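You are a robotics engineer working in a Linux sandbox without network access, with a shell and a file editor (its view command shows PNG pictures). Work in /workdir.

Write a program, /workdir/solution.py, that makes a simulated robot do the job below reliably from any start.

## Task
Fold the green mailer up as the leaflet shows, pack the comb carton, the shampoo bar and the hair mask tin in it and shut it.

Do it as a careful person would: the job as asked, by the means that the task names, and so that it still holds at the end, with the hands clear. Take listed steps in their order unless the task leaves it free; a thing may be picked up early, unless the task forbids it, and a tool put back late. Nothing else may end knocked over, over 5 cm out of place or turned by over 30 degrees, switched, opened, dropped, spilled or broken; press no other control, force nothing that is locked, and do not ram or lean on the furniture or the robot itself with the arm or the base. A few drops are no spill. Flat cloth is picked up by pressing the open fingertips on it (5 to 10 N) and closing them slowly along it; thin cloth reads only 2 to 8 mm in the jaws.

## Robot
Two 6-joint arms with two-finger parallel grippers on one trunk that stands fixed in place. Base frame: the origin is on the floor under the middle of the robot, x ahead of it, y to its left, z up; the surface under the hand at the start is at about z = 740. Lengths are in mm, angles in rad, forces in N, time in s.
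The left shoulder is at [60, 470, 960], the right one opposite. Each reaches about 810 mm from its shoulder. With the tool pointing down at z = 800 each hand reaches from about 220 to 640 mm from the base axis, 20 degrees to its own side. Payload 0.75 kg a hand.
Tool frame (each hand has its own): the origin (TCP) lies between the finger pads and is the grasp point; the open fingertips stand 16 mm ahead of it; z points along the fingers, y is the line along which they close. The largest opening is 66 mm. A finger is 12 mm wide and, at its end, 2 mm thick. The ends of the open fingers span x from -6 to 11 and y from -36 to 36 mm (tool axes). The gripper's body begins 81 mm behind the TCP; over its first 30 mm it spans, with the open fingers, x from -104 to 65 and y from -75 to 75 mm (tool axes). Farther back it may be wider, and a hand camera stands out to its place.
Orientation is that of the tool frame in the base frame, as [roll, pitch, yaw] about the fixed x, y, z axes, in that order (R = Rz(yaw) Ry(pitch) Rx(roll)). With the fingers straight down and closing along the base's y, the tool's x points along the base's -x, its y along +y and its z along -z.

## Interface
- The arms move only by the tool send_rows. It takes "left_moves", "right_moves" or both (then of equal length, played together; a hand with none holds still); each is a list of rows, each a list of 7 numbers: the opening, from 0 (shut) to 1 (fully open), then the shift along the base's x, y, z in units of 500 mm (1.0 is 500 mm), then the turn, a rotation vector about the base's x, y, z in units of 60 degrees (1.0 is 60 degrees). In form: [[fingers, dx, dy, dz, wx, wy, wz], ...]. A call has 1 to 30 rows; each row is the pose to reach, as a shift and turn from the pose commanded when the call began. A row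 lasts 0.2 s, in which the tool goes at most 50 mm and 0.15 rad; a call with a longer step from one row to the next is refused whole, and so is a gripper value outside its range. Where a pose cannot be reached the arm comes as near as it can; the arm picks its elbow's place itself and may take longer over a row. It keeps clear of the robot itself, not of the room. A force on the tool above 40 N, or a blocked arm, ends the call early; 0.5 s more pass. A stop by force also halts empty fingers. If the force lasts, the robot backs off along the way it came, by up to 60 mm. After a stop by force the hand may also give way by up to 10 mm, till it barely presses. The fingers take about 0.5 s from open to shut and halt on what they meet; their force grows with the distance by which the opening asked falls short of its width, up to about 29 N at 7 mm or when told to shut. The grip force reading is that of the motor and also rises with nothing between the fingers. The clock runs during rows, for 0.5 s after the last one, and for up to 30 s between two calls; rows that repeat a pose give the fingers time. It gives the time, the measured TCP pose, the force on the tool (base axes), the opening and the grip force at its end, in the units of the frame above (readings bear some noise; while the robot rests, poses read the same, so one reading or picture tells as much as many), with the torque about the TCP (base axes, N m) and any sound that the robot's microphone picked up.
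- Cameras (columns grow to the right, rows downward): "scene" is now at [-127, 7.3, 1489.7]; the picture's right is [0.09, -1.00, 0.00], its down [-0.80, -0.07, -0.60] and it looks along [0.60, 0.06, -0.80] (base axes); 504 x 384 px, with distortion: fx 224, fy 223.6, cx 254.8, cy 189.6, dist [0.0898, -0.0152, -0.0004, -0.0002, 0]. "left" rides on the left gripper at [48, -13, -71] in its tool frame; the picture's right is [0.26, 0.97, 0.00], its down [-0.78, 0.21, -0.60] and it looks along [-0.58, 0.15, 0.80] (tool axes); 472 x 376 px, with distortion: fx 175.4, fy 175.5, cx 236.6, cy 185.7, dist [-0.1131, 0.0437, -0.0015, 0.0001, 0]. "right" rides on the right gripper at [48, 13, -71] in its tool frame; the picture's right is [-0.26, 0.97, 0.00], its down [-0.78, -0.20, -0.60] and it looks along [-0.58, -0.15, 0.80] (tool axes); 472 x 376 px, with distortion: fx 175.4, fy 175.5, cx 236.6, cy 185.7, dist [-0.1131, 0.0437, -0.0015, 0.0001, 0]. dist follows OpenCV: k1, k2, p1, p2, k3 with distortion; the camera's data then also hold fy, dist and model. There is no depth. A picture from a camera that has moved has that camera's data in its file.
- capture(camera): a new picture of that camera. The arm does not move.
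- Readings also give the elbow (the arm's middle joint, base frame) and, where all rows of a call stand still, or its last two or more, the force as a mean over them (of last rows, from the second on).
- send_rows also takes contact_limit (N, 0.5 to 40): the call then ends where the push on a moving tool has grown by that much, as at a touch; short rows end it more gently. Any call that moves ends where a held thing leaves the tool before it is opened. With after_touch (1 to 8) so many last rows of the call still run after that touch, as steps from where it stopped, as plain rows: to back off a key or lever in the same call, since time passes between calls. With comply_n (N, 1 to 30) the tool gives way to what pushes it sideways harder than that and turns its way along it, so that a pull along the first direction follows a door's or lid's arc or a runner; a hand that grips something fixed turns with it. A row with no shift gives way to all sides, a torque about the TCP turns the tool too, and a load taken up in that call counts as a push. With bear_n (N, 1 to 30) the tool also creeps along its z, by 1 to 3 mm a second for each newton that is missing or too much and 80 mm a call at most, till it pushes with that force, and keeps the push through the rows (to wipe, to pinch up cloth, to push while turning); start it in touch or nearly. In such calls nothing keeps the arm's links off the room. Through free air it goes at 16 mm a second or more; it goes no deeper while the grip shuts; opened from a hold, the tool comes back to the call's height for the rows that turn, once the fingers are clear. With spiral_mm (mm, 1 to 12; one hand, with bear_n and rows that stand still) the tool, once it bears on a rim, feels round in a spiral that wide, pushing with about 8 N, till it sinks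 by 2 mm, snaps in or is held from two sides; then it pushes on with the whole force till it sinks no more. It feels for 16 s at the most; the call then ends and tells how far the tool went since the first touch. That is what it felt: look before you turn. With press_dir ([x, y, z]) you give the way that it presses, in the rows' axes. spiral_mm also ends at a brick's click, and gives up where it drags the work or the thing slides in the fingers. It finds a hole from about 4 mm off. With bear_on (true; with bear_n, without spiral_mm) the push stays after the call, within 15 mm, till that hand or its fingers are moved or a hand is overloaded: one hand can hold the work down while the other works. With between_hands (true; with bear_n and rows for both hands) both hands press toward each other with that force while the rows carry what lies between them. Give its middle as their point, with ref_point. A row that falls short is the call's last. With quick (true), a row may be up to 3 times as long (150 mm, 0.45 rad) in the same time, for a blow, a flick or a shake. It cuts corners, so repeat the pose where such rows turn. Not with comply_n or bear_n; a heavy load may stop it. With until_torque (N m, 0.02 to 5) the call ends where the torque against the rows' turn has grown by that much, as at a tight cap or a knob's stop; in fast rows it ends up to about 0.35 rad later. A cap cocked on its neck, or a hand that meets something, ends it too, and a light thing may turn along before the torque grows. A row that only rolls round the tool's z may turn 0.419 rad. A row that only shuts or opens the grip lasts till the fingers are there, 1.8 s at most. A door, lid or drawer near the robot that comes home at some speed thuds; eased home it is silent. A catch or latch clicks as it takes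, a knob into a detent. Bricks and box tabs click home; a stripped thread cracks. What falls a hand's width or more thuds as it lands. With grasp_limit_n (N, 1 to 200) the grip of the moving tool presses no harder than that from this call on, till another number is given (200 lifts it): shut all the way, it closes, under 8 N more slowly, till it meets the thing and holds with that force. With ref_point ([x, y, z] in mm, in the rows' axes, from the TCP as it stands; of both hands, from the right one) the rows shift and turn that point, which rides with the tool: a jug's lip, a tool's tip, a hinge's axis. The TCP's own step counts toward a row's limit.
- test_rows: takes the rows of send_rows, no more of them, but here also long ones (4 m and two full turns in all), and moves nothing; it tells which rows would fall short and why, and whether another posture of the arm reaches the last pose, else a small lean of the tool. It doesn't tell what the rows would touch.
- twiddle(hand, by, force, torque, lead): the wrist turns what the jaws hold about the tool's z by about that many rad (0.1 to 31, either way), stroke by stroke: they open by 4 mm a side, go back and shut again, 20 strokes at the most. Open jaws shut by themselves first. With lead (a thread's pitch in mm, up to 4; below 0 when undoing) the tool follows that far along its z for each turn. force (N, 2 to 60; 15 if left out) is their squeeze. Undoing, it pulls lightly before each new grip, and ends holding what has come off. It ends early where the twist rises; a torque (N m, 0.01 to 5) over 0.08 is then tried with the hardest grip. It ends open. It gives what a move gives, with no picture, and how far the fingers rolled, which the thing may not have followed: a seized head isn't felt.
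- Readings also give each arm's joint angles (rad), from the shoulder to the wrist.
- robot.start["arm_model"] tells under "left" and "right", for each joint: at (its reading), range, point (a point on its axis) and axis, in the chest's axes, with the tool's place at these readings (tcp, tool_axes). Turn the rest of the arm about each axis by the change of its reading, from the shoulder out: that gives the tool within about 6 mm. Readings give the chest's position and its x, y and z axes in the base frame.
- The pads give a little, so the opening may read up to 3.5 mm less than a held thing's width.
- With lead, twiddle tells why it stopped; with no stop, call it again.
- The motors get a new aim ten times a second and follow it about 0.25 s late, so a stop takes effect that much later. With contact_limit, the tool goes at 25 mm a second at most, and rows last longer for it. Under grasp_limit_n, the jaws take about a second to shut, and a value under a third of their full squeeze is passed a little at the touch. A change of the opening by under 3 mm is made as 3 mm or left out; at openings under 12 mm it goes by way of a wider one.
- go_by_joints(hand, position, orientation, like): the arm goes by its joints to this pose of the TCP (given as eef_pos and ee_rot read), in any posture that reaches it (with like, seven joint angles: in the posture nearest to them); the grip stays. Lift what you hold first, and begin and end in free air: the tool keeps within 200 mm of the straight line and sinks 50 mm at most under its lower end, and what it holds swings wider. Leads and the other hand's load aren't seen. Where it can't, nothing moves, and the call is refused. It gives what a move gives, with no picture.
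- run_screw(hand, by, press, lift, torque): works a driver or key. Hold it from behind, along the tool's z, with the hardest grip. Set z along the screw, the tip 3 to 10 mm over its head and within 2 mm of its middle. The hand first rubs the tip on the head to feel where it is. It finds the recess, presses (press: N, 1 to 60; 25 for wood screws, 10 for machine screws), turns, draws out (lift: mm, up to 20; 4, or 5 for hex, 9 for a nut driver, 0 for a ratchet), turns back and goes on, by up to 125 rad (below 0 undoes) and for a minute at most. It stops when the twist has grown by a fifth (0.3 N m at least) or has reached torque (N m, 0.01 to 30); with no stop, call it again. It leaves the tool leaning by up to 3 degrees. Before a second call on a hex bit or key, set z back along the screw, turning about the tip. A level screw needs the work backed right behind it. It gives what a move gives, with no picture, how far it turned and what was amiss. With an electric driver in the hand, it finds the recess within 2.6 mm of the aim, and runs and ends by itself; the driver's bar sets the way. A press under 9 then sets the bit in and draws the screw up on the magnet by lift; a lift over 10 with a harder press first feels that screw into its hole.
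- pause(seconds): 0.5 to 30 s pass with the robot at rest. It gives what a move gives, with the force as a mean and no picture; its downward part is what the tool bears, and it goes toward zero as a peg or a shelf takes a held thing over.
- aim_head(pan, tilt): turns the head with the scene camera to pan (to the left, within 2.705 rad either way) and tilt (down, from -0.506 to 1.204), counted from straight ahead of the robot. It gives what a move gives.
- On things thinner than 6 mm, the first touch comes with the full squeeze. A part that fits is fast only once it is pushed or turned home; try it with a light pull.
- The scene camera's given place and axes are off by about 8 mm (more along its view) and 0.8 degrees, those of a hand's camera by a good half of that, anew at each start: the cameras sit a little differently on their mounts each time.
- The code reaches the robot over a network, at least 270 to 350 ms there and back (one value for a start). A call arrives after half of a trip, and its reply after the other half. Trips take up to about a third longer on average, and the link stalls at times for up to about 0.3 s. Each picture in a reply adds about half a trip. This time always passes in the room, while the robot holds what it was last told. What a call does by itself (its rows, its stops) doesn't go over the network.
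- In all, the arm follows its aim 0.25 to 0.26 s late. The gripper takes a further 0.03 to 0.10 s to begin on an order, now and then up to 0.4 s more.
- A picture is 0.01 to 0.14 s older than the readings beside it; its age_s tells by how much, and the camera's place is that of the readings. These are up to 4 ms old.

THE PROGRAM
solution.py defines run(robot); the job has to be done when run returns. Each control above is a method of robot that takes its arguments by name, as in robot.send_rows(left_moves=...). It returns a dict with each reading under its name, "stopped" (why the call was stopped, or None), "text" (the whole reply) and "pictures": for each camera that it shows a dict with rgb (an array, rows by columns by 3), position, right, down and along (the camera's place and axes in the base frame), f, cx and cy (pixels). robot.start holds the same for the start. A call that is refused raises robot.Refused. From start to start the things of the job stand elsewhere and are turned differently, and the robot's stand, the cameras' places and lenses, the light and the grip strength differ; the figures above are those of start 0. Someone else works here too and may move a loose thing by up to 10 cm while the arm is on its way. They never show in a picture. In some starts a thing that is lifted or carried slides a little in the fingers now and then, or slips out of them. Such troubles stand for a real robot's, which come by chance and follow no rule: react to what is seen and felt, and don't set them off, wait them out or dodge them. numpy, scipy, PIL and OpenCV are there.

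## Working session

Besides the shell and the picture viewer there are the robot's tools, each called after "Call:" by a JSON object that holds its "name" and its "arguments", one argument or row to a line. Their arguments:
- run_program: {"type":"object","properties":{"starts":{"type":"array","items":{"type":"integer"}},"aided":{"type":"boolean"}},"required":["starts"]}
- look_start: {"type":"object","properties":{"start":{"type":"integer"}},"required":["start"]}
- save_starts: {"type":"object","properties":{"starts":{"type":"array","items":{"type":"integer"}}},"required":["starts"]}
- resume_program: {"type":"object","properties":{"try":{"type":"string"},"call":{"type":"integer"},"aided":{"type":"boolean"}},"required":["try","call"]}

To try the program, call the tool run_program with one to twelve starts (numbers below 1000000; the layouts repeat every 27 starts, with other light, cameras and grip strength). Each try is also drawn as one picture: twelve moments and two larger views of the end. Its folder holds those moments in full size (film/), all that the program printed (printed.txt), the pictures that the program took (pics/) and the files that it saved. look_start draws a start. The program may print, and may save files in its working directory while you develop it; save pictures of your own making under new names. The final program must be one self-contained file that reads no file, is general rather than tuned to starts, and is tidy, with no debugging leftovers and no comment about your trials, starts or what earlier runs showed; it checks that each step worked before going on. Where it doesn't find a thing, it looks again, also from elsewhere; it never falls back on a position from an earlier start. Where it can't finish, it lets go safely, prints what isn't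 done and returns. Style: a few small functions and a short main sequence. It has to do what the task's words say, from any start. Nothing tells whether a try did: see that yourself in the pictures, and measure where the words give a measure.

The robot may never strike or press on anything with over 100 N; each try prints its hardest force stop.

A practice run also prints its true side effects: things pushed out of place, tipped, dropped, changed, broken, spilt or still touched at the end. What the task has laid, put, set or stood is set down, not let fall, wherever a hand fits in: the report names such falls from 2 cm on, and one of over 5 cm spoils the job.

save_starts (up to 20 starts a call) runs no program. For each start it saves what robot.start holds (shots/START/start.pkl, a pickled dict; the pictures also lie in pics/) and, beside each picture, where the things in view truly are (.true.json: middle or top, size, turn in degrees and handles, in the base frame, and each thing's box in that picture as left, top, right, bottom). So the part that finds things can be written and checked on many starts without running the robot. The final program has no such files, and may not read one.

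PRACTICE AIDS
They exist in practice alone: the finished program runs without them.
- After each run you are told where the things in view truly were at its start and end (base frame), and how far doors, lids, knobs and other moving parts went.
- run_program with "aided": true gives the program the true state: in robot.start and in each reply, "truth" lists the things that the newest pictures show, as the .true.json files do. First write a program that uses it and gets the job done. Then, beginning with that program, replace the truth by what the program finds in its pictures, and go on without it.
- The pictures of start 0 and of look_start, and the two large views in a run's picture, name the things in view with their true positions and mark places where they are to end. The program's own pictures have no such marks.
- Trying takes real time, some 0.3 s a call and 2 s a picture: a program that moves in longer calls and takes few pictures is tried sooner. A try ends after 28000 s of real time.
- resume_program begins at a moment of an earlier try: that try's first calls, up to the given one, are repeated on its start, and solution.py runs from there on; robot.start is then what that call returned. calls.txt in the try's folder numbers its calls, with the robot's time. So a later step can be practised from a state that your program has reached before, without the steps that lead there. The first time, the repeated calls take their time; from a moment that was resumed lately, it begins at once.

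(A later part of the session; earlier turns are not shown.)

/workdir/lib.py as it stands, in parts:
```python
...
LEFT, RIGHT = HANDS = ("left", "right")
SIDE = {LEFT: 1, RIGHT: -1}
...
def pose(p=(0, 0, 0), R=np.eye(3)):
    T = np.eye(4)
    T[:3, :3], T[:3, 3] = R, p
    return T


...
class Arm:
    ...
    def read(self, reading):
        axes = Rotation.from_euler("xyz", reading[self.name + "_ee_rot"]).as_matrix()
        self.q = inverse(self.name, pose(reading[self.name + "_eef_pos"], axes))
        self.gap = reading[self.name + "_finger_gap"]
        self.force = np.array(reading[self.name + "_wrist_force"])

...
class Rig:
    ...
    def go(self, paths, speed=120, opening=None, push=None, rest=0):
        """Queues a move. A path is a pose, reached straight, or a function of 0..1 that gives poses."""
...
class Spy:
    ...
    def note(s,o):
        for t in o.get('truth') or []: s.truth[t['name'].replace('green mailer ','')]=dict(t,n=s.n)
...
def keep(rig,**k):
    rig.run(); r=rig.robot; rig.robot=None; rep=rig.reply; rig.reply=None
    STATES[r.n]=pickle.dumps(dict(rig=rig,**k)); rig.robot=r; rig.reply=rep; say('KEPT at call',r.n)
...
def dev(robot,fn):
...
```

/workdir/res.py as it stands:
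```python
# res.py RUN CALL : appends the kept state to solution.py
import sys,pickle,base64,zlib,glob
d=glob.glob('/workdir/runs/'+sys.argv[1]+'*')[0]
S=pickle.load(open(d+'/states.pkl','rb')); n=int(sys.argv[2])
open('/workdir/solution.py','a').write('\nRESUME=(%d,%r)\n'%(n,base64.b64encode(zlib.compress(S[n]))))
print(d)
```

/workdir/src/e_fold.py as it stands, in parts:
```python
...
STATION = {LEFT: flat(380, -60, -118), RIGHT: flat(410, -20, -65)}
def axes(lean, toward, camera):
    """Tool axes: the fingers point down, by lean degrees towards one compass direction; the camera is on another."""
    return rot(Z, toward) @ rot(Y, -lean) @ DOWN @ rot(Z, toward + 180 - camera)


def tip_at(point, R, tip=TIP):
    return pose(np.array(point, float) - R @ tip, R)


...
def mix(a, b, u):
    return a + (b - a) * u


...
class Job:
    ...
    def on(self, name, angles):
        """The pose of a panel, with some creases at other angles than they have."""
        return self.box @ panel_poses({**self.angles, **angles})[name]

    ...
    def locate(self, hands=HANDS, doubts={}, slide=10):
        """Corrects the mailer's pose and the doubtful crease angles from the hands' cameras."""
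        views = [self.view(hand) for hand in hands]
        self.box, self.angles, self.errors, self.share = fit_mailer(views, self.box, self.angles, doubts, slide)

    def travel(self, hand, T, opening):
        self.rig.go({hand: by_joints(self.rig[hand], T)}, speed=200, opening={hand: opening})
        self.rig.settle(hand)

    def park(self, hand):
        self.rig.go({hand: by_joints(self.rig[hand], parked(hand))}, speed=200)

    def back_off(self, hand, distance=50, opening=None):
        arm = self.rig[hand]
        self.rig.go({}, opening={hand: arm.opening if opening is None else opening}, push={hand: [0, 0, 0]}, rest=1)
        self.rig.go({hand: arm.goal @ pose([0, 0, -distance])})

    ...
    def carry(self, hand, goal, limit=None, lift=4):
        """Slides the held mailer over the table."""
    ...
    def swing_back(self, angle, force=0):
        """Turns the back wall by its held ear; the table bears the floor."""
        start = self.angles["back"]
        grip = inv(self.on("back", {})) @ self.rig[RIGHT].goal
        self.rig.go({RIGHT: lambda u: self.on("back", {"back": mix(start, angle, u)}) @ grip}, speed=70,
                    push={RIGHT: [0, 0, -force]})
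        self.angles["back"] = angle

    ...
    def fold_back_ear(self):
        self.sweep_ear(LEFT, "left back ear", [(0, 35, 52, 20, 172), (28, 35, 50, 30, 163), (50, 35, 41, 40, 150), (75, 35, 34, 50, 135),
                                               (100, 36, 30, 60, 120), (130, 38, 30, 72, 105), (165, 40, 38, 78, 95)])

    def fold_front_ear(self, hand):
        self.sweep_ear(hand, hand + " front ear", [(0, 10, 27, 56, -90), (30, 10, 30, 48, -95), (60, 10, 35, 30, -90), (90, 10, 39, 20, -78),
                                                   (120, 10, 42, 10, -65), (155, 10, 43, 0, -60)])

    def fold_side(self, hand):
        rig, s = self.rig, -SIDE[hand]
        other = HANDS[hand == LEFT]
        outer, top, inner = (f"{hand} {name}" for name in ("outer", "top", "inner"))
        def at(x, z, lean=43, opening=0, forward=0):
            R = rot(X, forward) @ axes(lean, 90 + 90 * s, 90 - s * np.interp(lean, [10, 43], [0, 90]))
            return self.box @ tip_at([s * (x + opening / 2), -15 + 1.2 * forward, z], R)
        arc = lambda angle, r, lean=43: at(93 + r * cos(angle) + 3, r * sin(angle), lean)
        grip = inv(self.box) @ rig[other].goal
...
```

```bash
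cd /workdir && cat src/c_see.py src/d_cal.py dev.py build.sh go.sh last.sh e23.py
```

```text
# ------------------------------------------------------------------ vision
# The mailer's own frame: origin under the middle of its floor, x to its right, y to its lid.

CARD = 3.0
HALF_OUTLINE = [
    [(10, -130), (90, -130)], [(92, -128), (118, -126.5), (143, -111), (143, -62.5)],
    [(145, -60.5), (164, -60.5)], [(172, -55), (241, -55), (241, -46)], [(241, -17), (241, 17)],
    [(241, 46), (241, 55), (172, 55)], [(164, 60.5), (145, 60.5)],
    [(143, 62.5), (143, 111), (118, 126.5), (98, 128)],
    [(96, 136), (108, 142), (125, 157), (143, 180), (143, 215), (83, 237)],
    [(76, 247), (76, 290), (73.6, 299), (67, 305.6), (58, 308), (0, 308)]]


def outline_points(step=3.0):
    """Points on the flat blank's rim, and the rim's outward normals there."""
    points, normals = [], []
    for line in HALF_OUTLINE:
        for a, b in zip(np.array(line[:-1], float), np.array(line[1:], float)):
            n, d = max(int(np.linalg.norm(b - a) / step), 1), unit(b - a)
            for x, y in a + (np.arange(n)[:, None] + 0.5) / n * (b - a):
                points += [[x, y, CARD], [-x, y, CARD]]
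                normals += [[d[1], -d[0], 0], [-d[1], -d[0], 0]]
    return np.array(points), np.array(normals)


RIM, RIM_OUT = outline_points()


def camera_pose(picture):
    return pose(picture["position"], frame(picture["along"], picture["right"]))


def project(picture, camera, points):
    """Pixels of points, for a camera whose pose is given in the points' frame."""
    p = apply(inv(camera), points)
    depth = np.maximum(p[..., 2], 1e-3)
    x, y = np.clip(p[..., 0] / depth, -9, 9), np.clip(p[..., 1] / depth, -9, 9)
    k1, k2, p1, p2, _ = picture.get("dist", np.zeros(5))
    r = x * x + y * y
    k = 1 + k1 * np.minimum(r, 4) + k2 * np.minimum(r, 4) ** 2
    u = x * k + 2 * p1 * x * y + p2 * (r + 2 * x * x)
    v = y * k + p1 * (r + 2 * y * y) + 2 * p2 * x * y
    return np.stack([u * picture["f"] + picture["cx"], v * picture.get("fy", picture["f"]) + picture["cy"]], -1)


def sample(image, pixels, outside=0.0):
    return map_coordinates(image, [pixels[..., 1], pixels[..., 0]], order=1, cval=outside)


def greenness(picture):
    """Above 0.1 on the mailer, under -0.06 on the wood, near 0 on the robot."""
    rgb = cv2.GaussianBlur(picture["rgb"].astype(np.float32), (0, 0), 0.6)
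    return (rgb[..., 1] - rgb[..., 0]) / (rgb[..., 1] + rgb[..., 0] + 25)


def rim_score(picture, cameras, inset):
    """For each camera pose (mailer's frame), how much of the rim has green inside and wood outside."""
    signed = cv2.GaussianBlur(np.clip((greenness(picture) - 0.02) * 10, -1, 1), (0, 0), 1.5)
    pairs = RIM[::3] + np.array([-inset, inset])[:, None, None] * RIM_OUT[::3]
    values = sample(signed, np.array([project(picture, C, pairs) for C in cameras]))
    return (np.maximum(values[:, 0], 0) * np.maximum(-values[:, 1], 0)).sum(1)


def grid(*axes):
    return np.stack(np.meshgrid(*axes), -1).reshape(-1, len(axes))


def find_rim(picture, camera, green, reach):
    """The rim points that show near their projections: (points, pixels, normals in the picture)."""
    pixels = project(picture, camera, RIM)
    along = project(picture, camera, RIM + np.cross(RIM_OUT, Z)) - pixels
    normals = along[:, ::-1] * [1, -1] / (np.linalg.norm(along, axis=1, keepdims=True) + 1e-9)
    normals *= np.sign(np.sum(normals * (project(picture, camera, RIM + RIM_OUT) - pixels), 1, keepdims=True))
    s = np.arange(-reach - 2, reach + 2.01, 0.5)
    g = sample(green, pixels[:, None] + s[:, None] * normals[:, None], np.nan)
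    drop = np.nan_to_num(np.where((g[:, :-8] > 0.1) & (g[:, 8:] < -0.05), g[:, 3:-5] - g[:, 5:-3], 0))
    weight = drop * (abs(np.arange(drop.shape[1]) - drop.argmax(1)[:, None]) <= 2)
    found = drop.max(1) > 0.03
    shift = (weight * s[4:-4]).sum(1)[found] / weight.sum(1)[found]
    return RIM[found], pixels[found] + shift[:, None] * normals[found], normals[found]


def fit_blank(picture, camera, reaches=(10, 7, 5, 3, 3)):
    """The camera's pose in the flat blank's frame, a whitening matrix of its error, and the points that fit."""
    green = greenness(picture)
    for reach in reaches:
        points, pixels, normals = find_rim(picture, camera, green, reach)
        off = lambda C: np.sum((project(picture, C, points) - pixels) * normals, 1)
        for _ in range(3):
            r = off(camera)
            J = np.column_stack([(off(camera @ small(e)) - r) / 0.01 for e in np.eye(6) * 0.01])
            w = 1 / (1 + (5 * r / reach) ** 2)
            H = J.T @ (J * w[:, None]) + np.eye(6) * 0.01
            camera = camera @ small(-np.linalg.solve(H, J.T @ (w * r)))
    spread = np.linalg.inv(H) * 1.2 + np.diag([0.5, 0.5, 0.5, 0.1, 0.1, 0.1]) ** 2
    return camera, np.linalg.cholesky(np.linalg.inv(spread)).T, int((abs(r) < 0.8).sum())


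def blank_from_scene(picture):
    """The flat blank's pose in the base frame, or None."""
    camera = camera_pose(picture)
    cells = np.c_[grid(np.arange(100, 640, 8.0), np.arange(-600, 400, 8.0)), np.zeros(68 * 125) + TABLE]
    green = cells[sample(greenness(picture), project(picture, camera, cells)) > 0.1]
    if len(green) < 300:
        return None
    best = np.r_[np.median(green[:, :2], axis=0) - [40, 0], -90]
    for shift, angle, count, inset in ((75, 60, 13, 18), (14, 10, 7, 12), (4, 3, 7, 10)):
        steps = np.linspace(-1, 1, count)
        tried = best + grid(steps * shift, steps * shift, steps * angle)
        score = rim_score(picture, [inv(flat(*t)) @ camera for t in tried], inset)
        best = tried[score.argmax()]
    return best if score.max() > 15 else None


def blank_from_hand(picture, camera, doubt):
    """Fits the blank from a camera pose (blank's frame) whose axes may be off by doubt degrees."""
    for span, count, inset in ((doubt, int(doubt) + 2, 9), (1.5, 4, 6)):
        steps = np.linspace(-span, span, count)
        tried = [camera @ small(np.r_[0, 0, 0, t]) for t in grid(steps, steps, steps)]
        camera = tried[rim_score(picture, tried, inset).argmax()]
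    return fit_blank(picture, camera)


# ------------------------------------------------------------- calibration

# Views of the blank: point looked at (mailer's frame), distance, lean outwards, lean aside, roll.
VIEWS = [(0, 40, 300, 5, 0, 0), (0, 0, 210, 25, 30, 30), (0, 60, 200, 25, 25, 100), (0, 100, 230, 25, -5, 150),
         (0, 40, 190, 30, -30, 70), (0, 20, 200, 10, -25, -30), (0, 60, 220, 10, 0, -110)]
HULL = np.array([[0, y, 16] for y in (-36, 36)] + [[-104, y, z] for y in (-25, 25) for z in (-81, -140)]
                + [[x, y, z] for x in (-35, 35) for y in (-75, 75) for z in (-81, -125)] + [[65, 0, -70]])


def leaning(hand, point, out, aside=0, roll=0):
    """Tool axes that lean away from the shoulder by out degrees, as seen from there towards point."""
    x, y = (point - shoulder(hand))[:2]
    return turn(Z * np.arctan2(y, x)) @ rot(Y, -out) @ rot(X, aside) @ DOWN @ rot(Z, roll)


def parked(hand):
    point = np.array([340.0, 340.0 * SIDE[hand], 980.0])
    return pose(point, leaning(hand, point, 10))


def view_pose(arm, target, distance, out, aside, roll, floor=TABLE + 50):
    """A pose from which the hand's camera has target in the half of its picture that the fingers leave free."""
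    for more in range(0, 60, 5):
        R = leaning(arm.name, target, out + more, aside, roll)
        camera = pose(R=R) @ CAMERA[arm.name]
        T = pose(target - apply(camera, distance * unit([0, -0.4, 1])), R)
        hull = apply(T, HULL)
        T[2, 3] += max(0, floor - hull[:, 2].min(), 880 - hull[hull[:, 0] < 215, 2].min(initial=880))
        if margin(arm.joints(T)) > 0.12 and hull[:, 0].max() < 630:
            return T
    return None


def by_joints(arm, T):
    """A path to T that is straight in the joints."""
    a, b, errors = arm.aim.copy(), arm.joints(T), arm.errors.copy()
    return lambda u: true_tool(arm.name, a + u * (b - a), errors)


def joints_of(hand, picture):
    return inverse(hand, camera_pose(picture) @ inv(CAMERA[hand]))


class Survey:
    """Finds the arms' errors and the flat blank's poses from the hand cameras' views of the blank."""

    def __init__(self, rig, blank):
        self.rig, self.guess = rig, np.array(blank)
        self.blanks, self.views = [np.array(blank)], []

    @property
    def blank(self):
        return flat(*self.blanks[-1])

    def add(self, hand, picture):
        q = joints_of(hand, picture)
        known = sum(view[0] == hand for view in self.views)
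        camera = inv(self.blank) @ true_camera(hand, q, self.rig[hand].errors)
        camera, weights, count = blank_from_hand(picture, camera, (9, 7, 5, 3)[min(known, 3)])
        if count < 130:
            return False
        self.views.append((hand, q, camera, weights, len(self.blanks) - 1))
        self.solve()
        return True

    def solve(self):
        def residuals(x):
            errors, blanks = dict(zip(HANDS, x[:36].reshape(2, 18) * ERROR_SPREAD)), x[36:].reshape(-1, 3)
            return np.concatenate(
                [x[:36], (blanks[0] - self.guess) / [12, 12, 1], (blanks - self.blanks).ravel() / 100]
                + [W @ local(flat(*blanks[i]) @ C, true_camera(h, q, errors[h])) for h, q, C, W, i in self.views])

        start = np.concatenate([self.rig[h].errors / ERROR_SPREAD for h in HANDS] + self.blanks)
        x = descend(residuals, start, 4)
        for hand, errors in zip(HANDS, x[:36].reshape(2, 18)):
            self.rig[hand].errors = errors * ERROR_SPREAD
        self.blanks = list(x[36:].reshape(-1, 3))
        self.misfit = residuals(x)

    def look_round(self, hand, views):
        arm, good = self.rig[hand], 0
        for x, y, distance, out, aside, roll in views:
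            s = SIDE[hand]
            T = view_pose(arm, apply(self.blank, [x, y, 0]), distance, out, aside * s, roll * s)
            if T is not None:
                self.rig.go({hand: by_joints(arm, T)}, speed=200, rest=1)
                good += self.add(hand, self.rig.look(hand))
        return good


def calibrate(rig):
    for hand in HANDS:
        rig.home(hand, parked(hand))
    blank = blank_from_scene(rig.look("scene"))
    survey = Survey(rig, blank)
    for hand in (RIGHT, LEFT):
        survey.look_round(hand, VIEWS)
        rig.go({hand: by_joints(rig[hand], parked(hand))}, speed=200)
    rig.run()
    return survey


# ---- development helpers
np.set_printoptions(precision=1,suppress=True,linewidth=200)
import pickle, base64, zlib, traceback, sys
class Spy:
    """Counts calls, logs replies and truth."""
    def __init__(s,robot,n=0):
        s.r=robot; s.start=robot.start; s.Refused=robot.Refused; s.n=n; s.log=[]; s.truth={}; s.note(robot.start); s.t=robot.start.get('t',0)
    def note(s,o):
        for t in o.get('truth') or []: s.truth[t['name'].replace('green mailer ','')]=dict(t,n=s.n)
    def __getattr__(s,name):
        f=getattr(s.r,name)
        def call(**k):
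            o=f(**k); s.n+=1; s.note(o); s.t=o.get('t',s.t)
            s.log.append((s.n,name,k,o))
            if name=='send_rows':
                extra=[l for l in o['text'].split('\n') if not l.startswith(('t:','left_','right_','chest','head','left joints allow','right joints allow'))]
                if extra: print('   [%d]'%s.n,extra)
            return o
        return call
SHORT={'front wall':'F','back wall':'B','left front ear':'lfe','right front ear':'rfe','left back ear':'lbe','right back ear':'rbe','left outer wall':'LO','left wall top':'LT','left inner wall':'LI','right outer wall':'RO','right wall top':'RT','right inner wall':'RI','lid':'lid','left lid wing':'lw','right lid wing':'rw','tuck flap':'tuck'}
OUT=[]
def say(*a):
    OUT.append(' '.join(str(x) for x in a)); print(*a)
def tell(rig,label='',cams=(),B=None):
    rig.run(); r=rig.robot; n0=r.n
    for c in cams: rig.look(c)
    T=r.truth; m=T.get('green mailer')
    s='[%d %.0fs] %s '%(r.n,r.t,label)
    if m: s+='box%s %d t%d%s | '%([int(v) for v in m['centre']],m['yaw'],m['tilt'],'' if m['n']>=n0 else '?')
    s+=' '.join('%s%d'%(v,T[k]['now']) for k,v in SHORT.items() if k in T and T[k]['n']>=n0 and abs(T[k]['now'])>=1)
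    for h in HANDS:
        a=rig[h]
        if a.tool[2,3]<950: s+=' | %s %s e%s F%s g%.0f'%(h[0],np.round(apply(inv(B) if B is not None else np.eye(4),apply(a.tool,TIPDEV))).astype(int),np.round((inv(B)[:3,:3] if B is not None else np.eye(3))@diff(a.goal,a.tool)[:3]).astype(int),np.round(a.force).astype(int),a.gap)
    say(s)
TIPDEV=np.array([2.5,0,16.])
STATES={}
def keep(rig,**k):
    rig.run(); r=rig.robot; rig.robot=None; rep=rig.reply; rig.reply=None
    STATES[r.n]=pickle.dumps(dict(rig=rig,**k)); rig.robot=r; rig.reply=rep; say('KEPT at call',r.n)
class _U(pickle.Unpickler):
    def find_class(s,m,n): return globals()[n] if n in ('Rig','Arm','Survey','Mailer','Job') else super().find_class(m,n)
def dev(robot,fn):
    import io
    sys.modules.setdefault(__name__,type(sys)(__name__)).__dict__.update({k:v for k,v in globals().items() if isinstance(v,type)})
    st=globals().get('RESUME')
    spy=Spy(robot,st[0] if st else 0)
    try:
        if st:
            k=_U(io.BytesIO(zlib.decompress(base64.b64decode(st[1])))).load(); k['rig'].robot=spy; k['rig'].reply=robot.start; fn(**k)
        else: fn(Rig(spy))
    except Exception: say(traceback.format_exc()[-900:])
    pickle.dump(STATES,open('states.pkl','wb')); pickle.dump(spy.log,open('log.pkl','wb')); open('out.txt','w').write('\n'.join(OUT)+'\n')
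    print('\n'*3000)

DRY=False
def _note(self,label,*cams):
    tell(self.rig,label,cams,self.box)
LONG={'front':'front wall','back':'back wall','tuck':'tuck flap','lid':'lid'}
for _s in ('left','right'): LONG.update({_s+' front ear':_s+' front ear',_s+' back ear':_s+' back ear',_s+' outer':_s+' outer wall',_s+' top':_s+' wall top',_s+' inner':_s+' inner wall',_s+' wing':_s+' lid wing'})
_real_locate=Job.locate
def _locate(self,cams=HANDS,doubts={},**k):
    if DRY: return True
    B0=self.box; n0=self.rig.robot.n; r=_real_locate(self,cams,doubts,**k); T=self.rig.robot.truth; m=T.get('green mailer')
    s='   [%d] moved %s sd%s fit%.2f'%(self.rig.robot.n,local(B0,self.box)[[0,1,5]],np.array([self.errors[k] for k in('x','y','yaw')]),self.share)
    if m and m['n']>n0 and hasattr(self,'gauge'): s+=' err%s'%local(self.gauge@flat(m['centre'][0],m['centre'][1],m['yaw']),self.box)[[0,1,5]]
    for n in doubts: t=T.get(LONG[n]); s+=' %s %.0f~%.0f(%s)'%(SHORT[LONG[n]],self.angles[n],self.errors[n],'%.0f'%t['now'] if t and t['n']>n0 else '?')
    say(s); return r
def newjob(rig,sv):
    j=Job(rig,sv.blank)
    if not DRY:
        rig.look('scene'); m=rig.robot.truth['green mailer']; j.gauge=sv.blank@inv(flat(m['centre'][0],m['centre'][1],m['yaw']))
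    return j
Job.note=_note; Job.locate=_locate
#!/bin/bash
cat src/*.py dev.py "$@" > solution.py
cat src/*.py dev.py > lib.py
#!/bin/bash
# go.sh exp RUN CALL
python3 dry.py $1.py $2 $3 && ./build.sh $1.py && python3 res.py $2 $3
#!/bin/bash
p=$(ls -d /workdir/runs/* | tail -1 | sed 's/_start.*//')
for d in ${p}_*; do echo "== $d"; cat $d/out.txt; grep '^   \[[0-9]*\] \[' $d/printed.txt | cut -c1-250 | head -${1:-12}; done
def main(rig,j):
    j.angles['back']=92; j.back_off(LEFT,60); j.park(LEFT); j.swing_back(46); j.note('relaxed'); j.carry(RIGHT,STATION[LEFT],lift=6); j.note('carried'); j.swing_back(70,5); j.swing_back(88,18); j.note('up')
    j.travel(LEFT,j.box@tip_at([-190,-20,130],axes(20,40,130)),0); j.locate(); keep(rig,j=j)
    j.fold_back_ear(); keep(rig,j=j); j.fold_front_ear(LEFT); keep(rig,j=j); j.fold_side(LEFT); keep(rig,j=j)
def run(robot): dev(robot,main)
```

```bash
cd /workdir && cat dry.py hand.py best.py vis.py pv.sh mont.py; ls runs | tail -5; ls runs/041_start9 runs/041_start9/pics | head -80
```

```text
# dry.py exp.py [RUN CALL]: plays an experiment on an ideal robot and reports the least clearances
import sys,pickle,glob,io
src=''.join(open(f).read() for f in sorted(glob.glob('src/*.py'))+['dev.py',sys.argv[1]]); open('/tmp/dry_src.py','w').write(src); exec(compile(src,'/tmp/dry_src.py','exec'))
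h=open('hand.py').read(); exec(h[h.index('def boxpts'):])
from scipy.spatial import cKDTree
DRY=True
run_,call=(sys.argv[2:4] or ('011',32))
k=_U(io.BytesIO(pickle.load(open(glob.glob(f'runs/{run_}*')[0]+'/states.pkl','rb'))[int(call)])).load()
LOW={}; WORST=[9,'']; ROWS=[0]; ANG={}; 
def dry_run(self,**o):
    q,self.queue=self.queue,[]; ROWS[0]+=len(q)
    for row in q:
        P={}
        for h in HANDS:
            T=true_tool(h,row[h][0],self[h].errors); H=handpts(row[h][1]); p=P[h]=apply(T,np.vstack(list(H.values()))); m=(p[:,2]>780)&(p[:,2]<850)
            for n,v in ((h[0]+'.margin',_margin(row[h][0])*100),(h[0]+'.plat',p[m,0].min(initial=999)),(h[0]+'.far',-p[:,0].max()),(h[0]+'.low',apply(T,np.vstack([H[k] for k in('rail','mount','cam')]))[:,2].min()-740)): LOW[n]=min(LOW.get(n,1e9),v)
            if _margin(row[h][0])<min(.15,WORST[0]): WORST[:]=_margin(row[h][0]),h[0]+str(np.degrees(row[h][0]).astype(int))
        LOW['hh']=min(LOW.get('hh',1e9),cKDTree(P[LEFT]).query(P[RIGHT][::3])[0].min())
    for h in HANDS: self[h].q=self[h].aim.copy()
Rig.run=dry_run; Rig.look=lambda s,c:s.run()
_margin=margin; margin=lambda q:1
JOB=[k.get('j')]; _ji=Job.__init__
def ji(s,*a): _ji(s,*a); JOB[0]=s
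Job.__init__=ji; _go=Rig.go; HIT={}
def go(self,paths,*a,**kw):
    n0=len(self.queue); _go(self,paths,*a,**kw); j=JOB[0]
    if j is None: return
    for h in HANDS:
        if h not in paths: continue
        for c in [c for row in self.queue[n0:][::-2] for c in clear(inv(j.box)@true_tool(h,row[h][0],self[h].errors),self[h].opening,j.angles,lim=10) if not c.startswith('fing') or not any(w in c for w in('ear','outer','top','inner'))]:
            n,v=c.rsplit(' ',1); 
            if h in paths and len(paths)==1: HIT[h[0]+'.'+n]=min(HIT.get(h[0]+'.'+n,99),int(v))
Rig.go=go
def tell(rig,label='',cams=(),B=None):
    rig.run(); bad={k:int(v) for k,v in LOW.items() if v<{'margin':15,'plat':205,'far':-600,'low':25,'hh':30}[k.split('.')[-1]]}
    bad.update(HIT); HIT.clear()
    if bad: print('%5.0fs'%(ROWS[0]*.2),label,bad,WORST[1])
    WORST[:]=9,''
    LOW.clear()
def keep(rig,**k): tell(rig,'keep')
say=lambda *a: print(*a) if not str(a[0]).startswith('  ') else None
main(**k); tell(k['rig'],'end'); print('rows time',ROWS[0]*.2)
from lib import *
def boxpts(x,y,z,n=8):
    g=grid(*[np.linspace(a,b,max(2,int((b-a)/n)+1)) for a,b in (x,y,z)]); 
    return g[(np.isin(g[:,0],x)|np.isin(g[:,1],y)|np.isin(g[:,2],z))]
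def handpts(g):
    P={}
    f=[]
    for d in np.arange(0,82,3.):
        for s in (1,-1):
            for x in np.linspace(-5-d*.28,5+d*.28,5):
                for y in (0,2+min(d*.44,32)): f.append([2.5+x,s*(g/2+y),16-d])
    f=np.array(f); P['tip']=f[f[:,2]>3]; P['fing']=f[f[:,2]<=3]
    w=max(62,g/2+42)
    P['rail']=boxpts((-30,30),(-w,w),(-111,-70)); P['body']=boxpts((-35,35),(-35,35),(-210,-111))
    P['mount']=boxpts((-104,-30),(-22,22),(-140,-88)); P['cam']=boxpts((30,65),(-28,28),(-111,-68))
    return P
def pdist(name,T,pts):
    p=apply(inv(T),pts); poly=np.array(PANELS[name][3],float); a=poly; b=np.roll(poly,-1,0); d=b-a
    r=p[:,None,:2]-a; t=np.clip((r*d).sum(2)/(d*d).sum(1),0,1); e=np.linalg.norm(r-t[...,None]*d,axis=2).min(1)
    ins=((d[:,0]*r[...,1]-d[:,1]*r[...,0])>=0).all(1)
    return np.hypot(np.where(ins,0,e),np.maximum(abs(p[:,2]-1.5)-1.5,0)).min()
def clear(T,g,angles,lim=10,B=None,hand=None,other=None):
    """T: tool in the mailer frame"""
    out=[]; PP=panel_poses(angles); H={k:apply(T,v) for k,v in handpts(g).items()}
    for k,p in H.items():
        for n in PANELS:
            d=pdist(n,PP[n],p)
            if d<lim and k!='tip': out.append('%s-%s %.0f'%(k,n,d))
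        if p[:,2].min()<lim and k not in('tip','fing'): out.append('%s-table %.0f'%(k,p[:,2].min()))
        if B is not None:
            b=apply(B,p); m=(b[:,2]<850)&(b[:,2]>780)
            if m.any() and b[m,0].min()<200: out.append('%s-platform %.0f'%(k,b[m,0].min()))
    if hand: out.append('margin %.2f'%margin(inverse(hand,B@T)))
    if other:
        from scipy.spatial import cKDTree
        out.append('other %.0f'%cKDTree(apply(other[0],np.vstack(list(handpts(other[1]).values())))).query(np.vstack(list(H.values())))[0].min())
    return out
I=np.eye(4)
from hand import *
from scipy.spatial import cKDTree
def cloud(angles,names=None,step=4.):
    P=panel_poses(angles); out=[]
    for n,(_,_,_,o) in PANELS.items():
        if names and not names(n): continue
        o=np.array(o,float); g=grid(np.arange(o[:,0].min(),o[:,0].max()+.1,step),np.arange(o[:,1].min(),o[:,1].max()+.1,step)); d=np.roll(o,-1,0)-o; r=g[:,None]-o
        g=g[((d[:,0]*r[...,1]-d[:,1]*r[...,0])>=-1e-6).all(1)]
        e=np.concatenate([np.linspace(a,a+b,int(np.linalg.norm(b)/step)+2) for a,b in zip(o,d)]); g=np.vstack([g,e])
        out.append(apply(P[n],np.c_[g,np.full(len(g),1.5)]))
    return np.vstack(out)
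def sdf(p,g):
    """distance of points (tool frame) to the hand's body"""
    w=max(62,g/2+42); D=[]
    for lo,hi in (((-30,-w,-111),(30,w,-70)),((-35,-35,-260),(35,35,-111)),((-104,-22,-140),(-30,22,-88)),((30,-28,-111),(65,28,-68))):
        lo,hi=np.array(lo),np.array(hi); q=abs(p-(lo+hi)/2)-(hi-lo)/2; D.append((np.linalg.norm(np.maximum(q,0),axis=1)+np.minimum(q.max(1),0)).min())
    return min(D)
BODY=np.vstack([v for k,v in handpts(0).items() if k in('rail','body','mount','cam')])[::5]
def plan(hand,B,tips,states,other=None,leans=range(15,61,5),heads=range(-60,121,10),cams=range(-180,180,15),ok=None,g=0,cap=30):
    layers=[]
    oth=apply(other[0],np.vstack(list(handpts(other[1]).values())))[::6] if other else np.zeros((0,3))
    for i,(tip,st) in enumerate(zip(tips,states)):
        C=cloud(st,step=8.); C=np.vstack([C[C[:,2]>6],oth]); L=[]
        for l in leans:
            for h in heads:
                for c in cams:
                    R=axes(l,h,c)
                    if ok and not ok(i,R,l,h): continue
                    T=tip_at(tip,R); q=inverse(hand,B@T)
                    if margin(q)<.17: continue
                    b=apply(T,BODY); bb=apply(B,b)
                    s=min(sdf(apply(inv(T),C),g),b[:,2].min()-5,bb[bb[:,2]<850,0].min(initial=999)-180,cap)
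                    if s>0: L.append((s,q,(l,h,c),R))
        layers.append(L)
        if not L: print('none at',i); return
    cost=[np.exp(-np.array([x[0] for x in layers[0]])/6)]; back=[]
    for A,Bn in zip(layers,layers[1:]):
        qa,qb=np.array([x[1] for x in A]),np.array([x[1] for x in Bn]); d=abs(qa[:,None]-qb[None]).max(2)
        Ra,Rb=np.array([x[3].ravel() for x in A]),np.array([x[3].ravel() for x in Bn]); ang=np.arccos(np.clip((Ra@Rb.T-1)/2,-1,1))
        t=cost[-1][:,None]+np.where((d>.9)|(ang>.4),1e3,0)+.05*d**2+.15*ang**2; back.append(t.argmin(0)); cost.append(t.min(0)+np.exp(-np.array([x[0] for x in Bn])/6))
    k=cost[-1].argmin(); print('cost %.2f'%cost[-1][k]); path=[k]
    for b in back[::-1]: path.append(b[path[-1]])
    for L,k,tip in zip(layers,path[::-1],tips): print('  ',np.round(tip),L[k][2],'clear %.0f'%L[k][0],np.degrees(L[k][1][2:]).astype(int))
def wedge_ok(R,n,slack=0):
    """the tip, not the wedge, meets a plane pushed along n"""
    t=R.T@n; return t[2]>=abs(t[0])*.29+abs(t[1])*.44-slack
RH=(panel_poses({'back':90})['back']@tip_at([90,66,39],axes(62,-90,90)),3)
from lib import *
import json,glob,io,time
import lib
def loadpic(f):
    j=json.load(open(f[:-4]+'.json')); j['rgb']=cv2.imread(f)[...,::-1].copy(); return j
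def state(run,call=None):
    S=pickle.load(open(glob.glob(f'runs/{run}*')[0]+'/states.pkl','rb')); return lib._U(io.BytesIO(S[call or max(S)])).load()
def draw(view,box,angles):
    im=view.picture['rgb'][...,::-1].copy(); im=(255*(im/255.)**.7).astype(np.uint8); P=placed(box,angles)
    for T,(n,(_,_,_,o)) in zip(P,PANELS.items()):
        o=np.array(o+o[:1],float); pts=np.concatenate([np.linspace(a,b,int(np.linalg.norm(b-a)/4)+2) for a,b in zip(o,o[1:])])
        w=apply(T,np.c_[pts,np.full(len(pts),1.5)]); ok=apply(inv(view.camera),w)[:,2]>20
        for u,v in project(view.picture,view.camera,w[ok]):
            if 0<=u<im.shape[1]-1 and 0<=v<im.shape[0]-1: im[int(v+.5),int(u+.5)]=(0,255,255)
    r=view.misses(P)
    for (u,v),e in zip(green_border(view.picture)[0],r): im[int(v+.5),int(u+.5)]=(255,255,0) if abs(e)<2 else (0,0,255)
    return im
#!/bin/bash
# pv.sh pattern N cols scale : montage of the last N pictures of the last run
d=$(ls -d /workdir/runs/* | tail -1); python3 mont.py v/a.png ${3:-3} ${4:-0.9} $(ls $d/pics/*.png | grep -E "$1" | tail -${2:-6})
import sys, cv2, numpy as np
def mont(files, out, cols=3, scale=1.0, labels=None):
    ims=[]
    for i,f in enumerate(files):
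        im=cv2.imread(f) if isinstance(f,str) else f
        if scale!=1: im=cv2.resize(im,None,fx=scale,fy=scale,interpolation=cv2.INTER_CUBIC if scale>1 else cv2.INTER_AREA)
        im=im.copy()
        lab=labels[i] if labels else (f[-28:] if isinstance(f,str) else str(i))
        cv2.putText(im,lab,(3,12),cv2.FONT_HERSHEY_SIMPLEX,0.45,(0,255,255),1)
        ims.append(im)
    h=max(i.shape[0] for i in ims); w=max(i.shape[1] for i in ims)
    rows=(len(ims)+cols-1)//cols
    M=np.zeros((rows*h,cols*w,3),np.uint8)
    for k,im in enumerate(ims):
        M[k//cols*h:k//cols*h+im.shape[0],k%cols*w:k%cols*w+im.shape[1]]=im
    cv2.imwrite(out,M)
if __name__=='__main__':
    mont(sys.argv[4:],sys.argv[1],int(sys.argv[2]),float(sys.argv[3]))
037_start9
038_start9
039_start9
040_start9
041_start9
runs/041_start9:
calls.txt
film
film.png
log.pkl
out.txt
pics
printed.txt
solution.py
states.pkl

runs/041_start9/pics:
105_right.json
105_right.png
113_left.json
113_left.png
114_right.json
114_right.png
117_left.json
117_left.png
120_left.json
120_left.png
122_left.json
122_left.png
124_left.json
124_left.png
126_left.json
126_left.png
129_left.json
129_left.png
132_left.json
132_left.png
134_left.json
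134_left.png
137_left.json
137_left.png
139_left.json
139_left.png
141_left.json
141_left.png
143_left.json
143_left.png
147_left.json
147_left.png
149_left.json
149_left.png
151_left.json
151_left.png
153_left.json
153_left.png
155_left.json
155_left.png
158_left.json
158_left.png
160_left.json
160_left.png
161_right.json
161_right.png
163_left.json
163_left.png
165_left.json
165_left.png
167_left.json
167_left.png
170_left.json
170_left.png
172_left.json
172_left.png
173_right.json
173_right.png
174_scene.json
174_scene.png
```

View /workdir/start0/pics/000_scene.png

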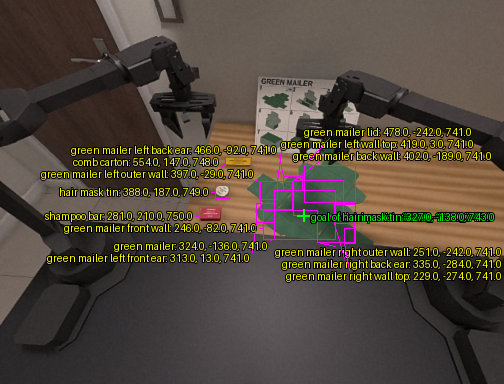

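```bash
cd /workdir && ./last.sh; python3 mont.py v/a.png 3 0.9 runs/041_start9/pics/1{37,39,41,43,47,49}_left.png
```

```text
== /workdir/runs/041_start9
[80 173s] relaxed box[391, -60, 742] -148 t0 | F84 B47 rfe-20 lbe1 rbe89 | r [88 37 35] e[-1  0  2] F[ 9  8 -6] g2
[81 176s] carried box[388, -59, 742] -119 t0 | F84 B46 rfe-20 lbe1 rbe89 | r [90 37 35] e[0 1 2] F[-12  -9   4] g2
[82 178s] up box[388, -59, 742] -119 t0 | F84 B92 rfe-20 lbe1 rbe86 | r [91 20  8] e[ 1 -2 -2] F[ 3  5 18] g2
   [86] moved [-3.   2.1 -1.4] sd[0.7 0.7 0.2] fit0.49 err[-2.4  0.2 -0.1]
KEPT at call 86
[89 193s] ear 25 box[388, -60, 742] -119 t0 | B92 rfe-20 lbe26 rbe87 lw1 | l [-136   49   35] e[-3  1 -2] F[ 19 -10 -10] g0 | r [94 20  8] e[ 1 -2 -2] F[ 1  2 13] g2
[91 196s] ear 60 box[388, -60, 742] -119 t0 | B92 lfe-20 rfe-20 lbe57 rbe87 lw1 | l [-120   26   37] e[-3  1 -1] F[ 16 -10  -9] g0 | r [94 20  8] e[ 1 -2 -2] F[ 1  1 12] g2
[93 198s] ear 100 box[388, -60, 741] -119 t0 | B92 lfe-20 rfe-20 lbe84 rbe87 lw1 | l [-102   20   41] e[-13   4   2] F[-9 19  5] g0 | r [94 20  8] e[ 1 -2 -2] F[ 1  2 14] g2
[95 200s] ear 130 box[388, -61, 742] -120 t0 | F84 B92 lfe-20 rfe-20 lbe122 rbe87 lw1 | l [-71  22  40] e[-4 -1 -1] F[-10  17   4] g0 | r [94 20  8] e[ 2 -2 -2] F[-1  1 12] g2
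[97 204s] ear 165 box[388, -61, 741] -120 t0 | F84 B92 rfe-20 lbe165 rbe87 lw1 | l [-50  41  40] e[-1 -2 -2] F[-8 15  5] g0 | r [94 20  8] e[ 2 -2 -2] F[-1  0 13] g2
   [99] moved [ 1.8 -0.2 -1.2] sd[1.1 1.5 0.4] fit0.75 err[-1.5 -0.6 -0.3] lbe 86~11(100) B 92~0(92)
KEPT at call 99
[102 217s] ear 25 box[388, -65, 741] -119 t0 | B92 lfe8 rfe-20 lbe94 rbe89 | l [-142  -44   17] e[-9  3  4] F[-9 14  9] g0 | r [95 24  8] e[ 4  1 -2] F[-2 -1 15] g2
[104 219s] ear 60 box[384, -65, 741] -117 t0 | F85 B92 lfe41 rfe-20 lbe93 rbe90 | l [-125  -23   17] e[-7  3  2] F[-10  11   6] g0 | r [95 24  8] e[ 4  1 -2] F[-1 -2 15] g2
[106 222s] ear 100 box[381, -65, 741] -115 t0 | B92 lfe76 rfe-20 lbe92 rbe91 lw1 | l [-95 -12  18] e[-6  4  2] F[-10  11   6] g0 | r [94 24  8] e[ 4  0 -2] F[ 0 -1 13] g2
[108 224s] ear 130 box[374, -65, 741] -112 t0 | F82 B92 lfe87 rfe-20 lbe97 rbe95 lw1 | l [-75 -19  17] e[-8  3  1] F[-13  14   6] g0 | r [94 24  8] e[ 4  0 -2] F[-1  0 12] g2
[110 226s] ear 155 box[368, -66, 741] -108 t0 | F76 B92 lfe79 rfe-20 lbe105 rbe99 lw-6 | l [-61 -30  18] e[-8  5  3] F[-11  15   7] g0 | r [94 24  8] e[ 4  0 -2] F[-1  0 13] g2
   [112] moved [ 14.8 -10.1  10.5] sd[0.9 1.1 0.2] fit0.93 err[0.8 1.4 0.2] lfe 85~12(?) F 83~3(77)
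KEPT at call 112
[115 238s] lifted box[371, -66, 746] -110 t3 | F81 B92 rfe-20 rbe97 RO2 lid-1 | l [-259  -16    5] e[-1 -1  0] F[-14   6   8] g0 | r [85 18  8] e[ 3 -1 -3] F[ 6 12  4] g2
[117 241s] under box[371, -68, 741] -110 t0 | F81 B92 lfe43 rfe-20 rbe97 LO6 LT9 LI9 | l [-233  -12   28] e[-8  3  1] F[ 16  -2 -10] g0 | r [86 19  7] e[ 5 -1 -3] F[ -7 -15  23] g2
[119 243s] outer 42 box[371, -68, 741] -110 t0 | F74 B92 lfe45 rfe-20 rbe97 LO18 LT44 LI12 lw-1 | l [-182  -15   70] e[-5  0 -3] F[-1  3 -8] g0 | r [86 19  7] e[ 5 -1 -2] F[-2 -2 15] g2
[121 246s] outer 68 box[373, -69, 742] -112 t0 | F71 B92 lfe51 rfe-17 lbe96 rbe97 LO22 LT98 LI11 lw-1 | l [-129   -9   66] e[-10   6   9] F[-15  24  16] g0 | r [86 20  7] e[ 6  0 -3] F[-1 -2 17] g2
[123 248s] outer 92 box[374, -70, 741] -113 t0 | F66 B92 lfe103 rfe-12 lbe95 rbe97 LO50 LT106 LI3 lw-1 | l [-97  -7  76] e[-3  8 20] F[-11  16  20] g0 | r [87 20  7] e[ 6  0 -3] F[-2 -2 15] g2
[125 250s] up box[374, -70, 741] -112 t0 | F69 B92 lfe52 rfe-13 lbe95 rbe97 LT57 LI1 lw-1 | l [-99 -16 116] e[-2 -1 -2] F[-2  1 -9] g0 | r [87 19  7] e[ 6  0 -2] F[-2 -2 15] g2
[128 254s] over box[374, -69, 741] -112 t0 | F69 B92 lfe52 rfe-13 lbe95 rbe97 LO21 lid-1 lw-1 | l [-53  -7  77] e[-1 -2 -1] F[-13  22   0] g0 | r [87 19  7] e[ 6  0 -2] F[-2 -3 15] g2
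[130 257s] opened box[374, -69, 741] -112 t0 | B92 lfe52 rfe-13 lbe95 rbe97 LO21 LT57 LI1 lw-1 | l [-86  -6  78] e[0 0 0] F[ 13 -22  -5] g64 | r [87 19  7] e[ 6  0 -2] F[-2 -3 15] g2
[132 259s] down 58 box[374, -69, 741] -112 t0 | B92 lfe52 rfe-13 lbe95 rbe97 LO21 LT57 LI1 lw-1 | l [-77  -6  57] e[-1 -1 -1] F[-12  19   2] g64 | r [86 19  7] e[ 6  0 -2] F[-2 -3 14] g2
[134 260s] down 42 box[374, -69, 741] -112 t0 | F69 B92 lfe52 rfe-13 lbe95 rbe97 LO21 LT57 LI1 | l [-75  -5  42] e[-1  1  0] F[-2  4  3] g52 | r [86 19  7] e[ 6  0 -2] F[-3 -3 15] g2
[136 262s] down 29 box[374, -69, 741] -112 t0 | F69 B92 lfe52 rfe-13 lbe95 rbe97 LO21 LT57 LI1 | l [-80  -6  29] e[-1  0  0] F[ 3 -5  4] g35 | r [86 19  7] e[ 6  0 -2] F[-3 -4 15] g2
[140 265s] shut box[374, -69, 741] -112 t0 | F69 B92 lfe52 rfe-13 lbe95 rbe97 LO21 LT57 LI1 | l [-90  -6  22] e[0 0 0] F[ 13 -20  -6] g0 | r [86 19  7] e[ 6  0 -2] F[-3 -3 15] g2
KEPT at call 140
```

View /workdir/v/a.png

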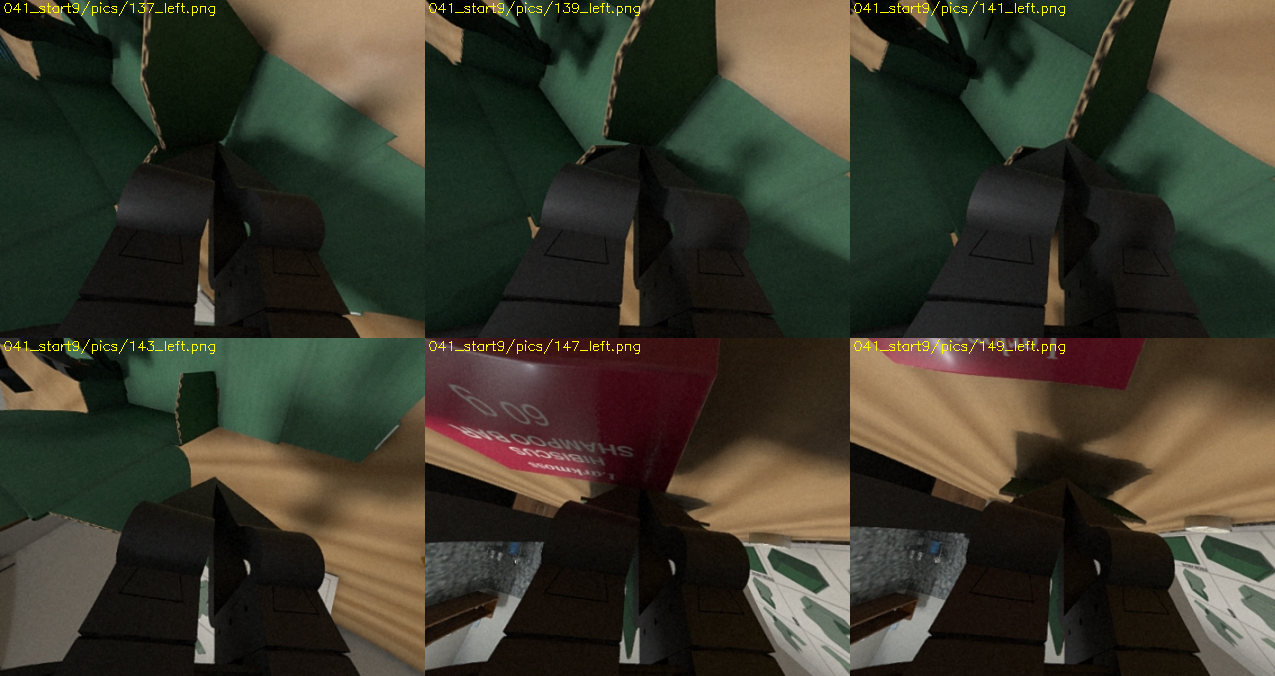

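View /workdir/runs/041_start9/film.png

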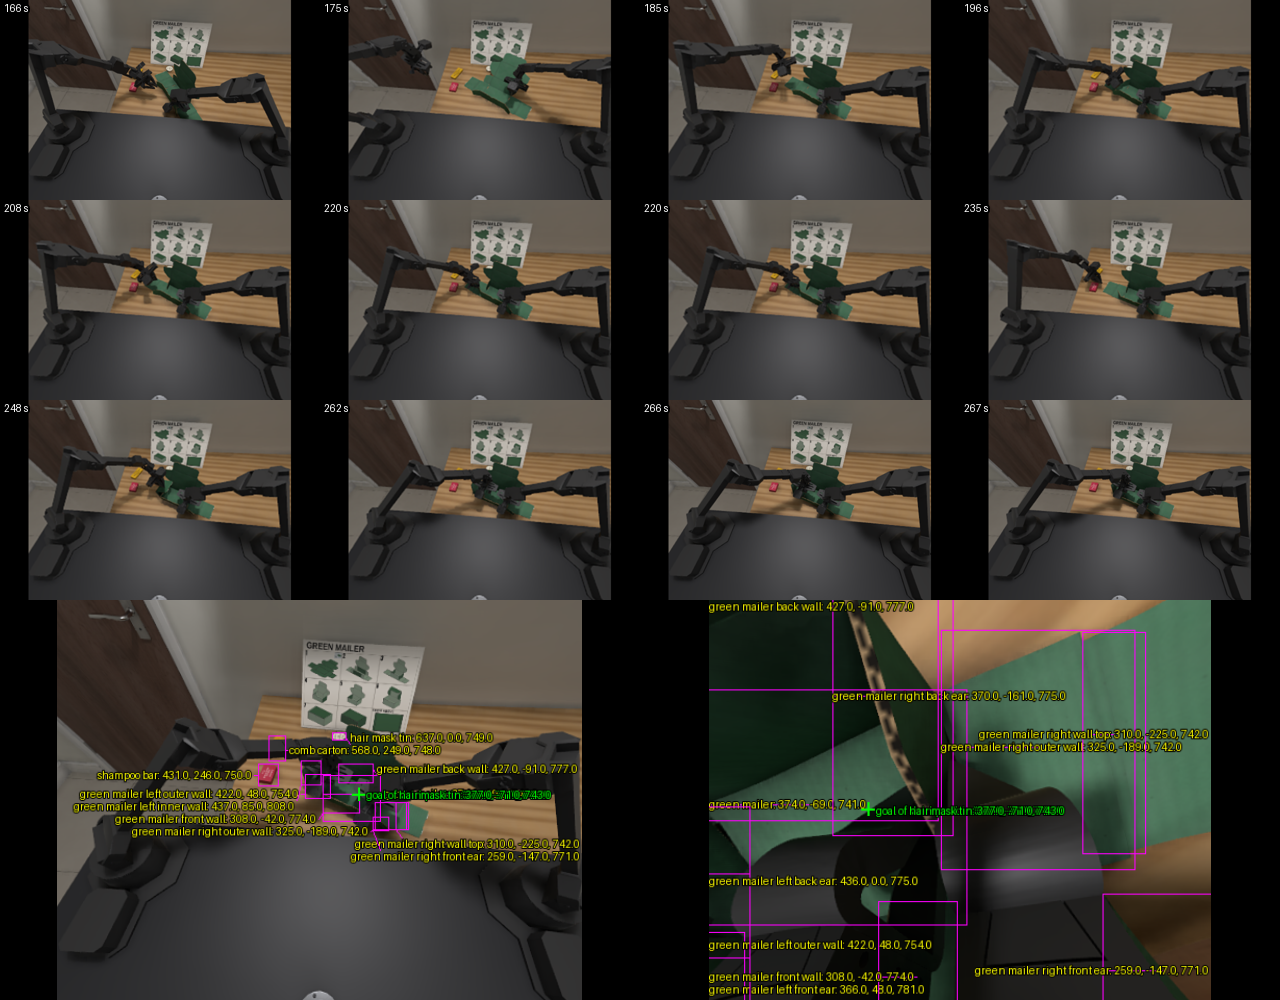

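```bash
cd /workdir && python3 - <<'E'
s=open('src/e_fold.py').read()
a=s.index('    def fold_front_ear'); b=s.index('    def fold_side')
s=s[:a]+'''    def fold_front_ear(self, hand, most=165):
        """Pinches the ear from above and turns it in, far enough for it to stay."""
        rig, ear = self.rig, hand + " front ear"
        grip = lambda angle, up=0: pose([0, 0, up]) @ self.on(ear, {ear: angle}) @ tip_at(
            [-SIDE[hand] * 127, -110, 1.5], axes(90, 90, 0))
        start = self.angles.get(ear, 0)
        self.travel(hand, grip(start, 45), 44)
        self.locate(HANDS, {ear: 8, "front": 3})
        start = self.angles[ear]
        rig.go({hand: grip(start)}, speed=60)
        rig.go({}, opening={hand: 0}, rest=4)
        self.note("pinched", hand)
        for a, b in ((start, 45), (45, 100), (100, 140), (140, most)):
            self.angles[ear] = b
            rig.go({hand: lambda u: grip(mix(a, b, u))}, rest=5 * (b == most))
            self.note("ear %d" % b, hand)
        self.angles[ear] = 85
        rig.go({hand: lambda u: grip(mix(most, 85, u))})
        rig.go({}, opening={hand: 14}, rest=2)
        rig.go({hand: grip(85, 45)})
        self.note("done", hand)

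'''+s[b:]
open('src/e_fold.py','w').write(s)
E
cat > e24.py <<'E'
def main(rig,j):
    j.angles['back']=92; j.back_off(LEFT,60); j.park(LEFT); j.swing_back(46); j.note('relaxed'); j.carry(RIGHT,STATION[LEFT],lift=6); j.note('carried')
    keep(rig,j=j); j.fold_front_ear(LEFT); keep(rig,j=j)
    j.travel(LEFT,j.box@tip_at([-190,-20,130],axes(20,40,130)),0); j.swing_back(70,5); j.swing_back(88,18); j.note('up')
    j.locate(); keep(rig,j=j)
    j.fold_back_ear(); keep(rig,j=j); j.fold_side(LEFT); keep(rig,j=j)
def run(robot): dev(robot,main)
E
./go.sh e24 038 79 | grep -v "{'r.plat'"
```

```text
    5s relaxed {'r.fing-back': 0, 'r.fing-lid': 0, 'r.fing-right wing': 0, 'r.rail-lid': 0, 'r.rail-right wing': 0, 'r.body-lid': 0, 'r.body-tuck': 0, 'r.body-right wing': 0, 'r.mount-lid': 5, 'r.mount-tuck': 2, 'r.mount-right wing': 7, 'r.cam-lid': 0, 'r.cam-right wing': 0} 
    7s carried {'r.fing-back': 7, 'r.fing-lid': 9, 'r.rail-right wing': 9, 'r.cam-lid': 0, 'r.cam-right wing': 9} 
   19s ear 140 {'hh': 23, 'l.fing-front': 7} 
   21s ear 165 {'hh': 18, 'l.fing-front': 0} 
   26s done {'hh': 18, 'l.fing-front': 0} 
   38s ear 25 {'l.margin': 14, 'l.far': -608, 'r.plat': 201} l[  31   61   56   59   56 -132]
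   50s lifted {'l.far': -604, 'l.low': 23, 'r.plat': 197, 'r.mount-front': 10} 
   51s under {'l.low': 23, 'r.plat': 197, 'r.mount-front': 9} 
rows time 61.0
/workdir/runs/038_start9
```

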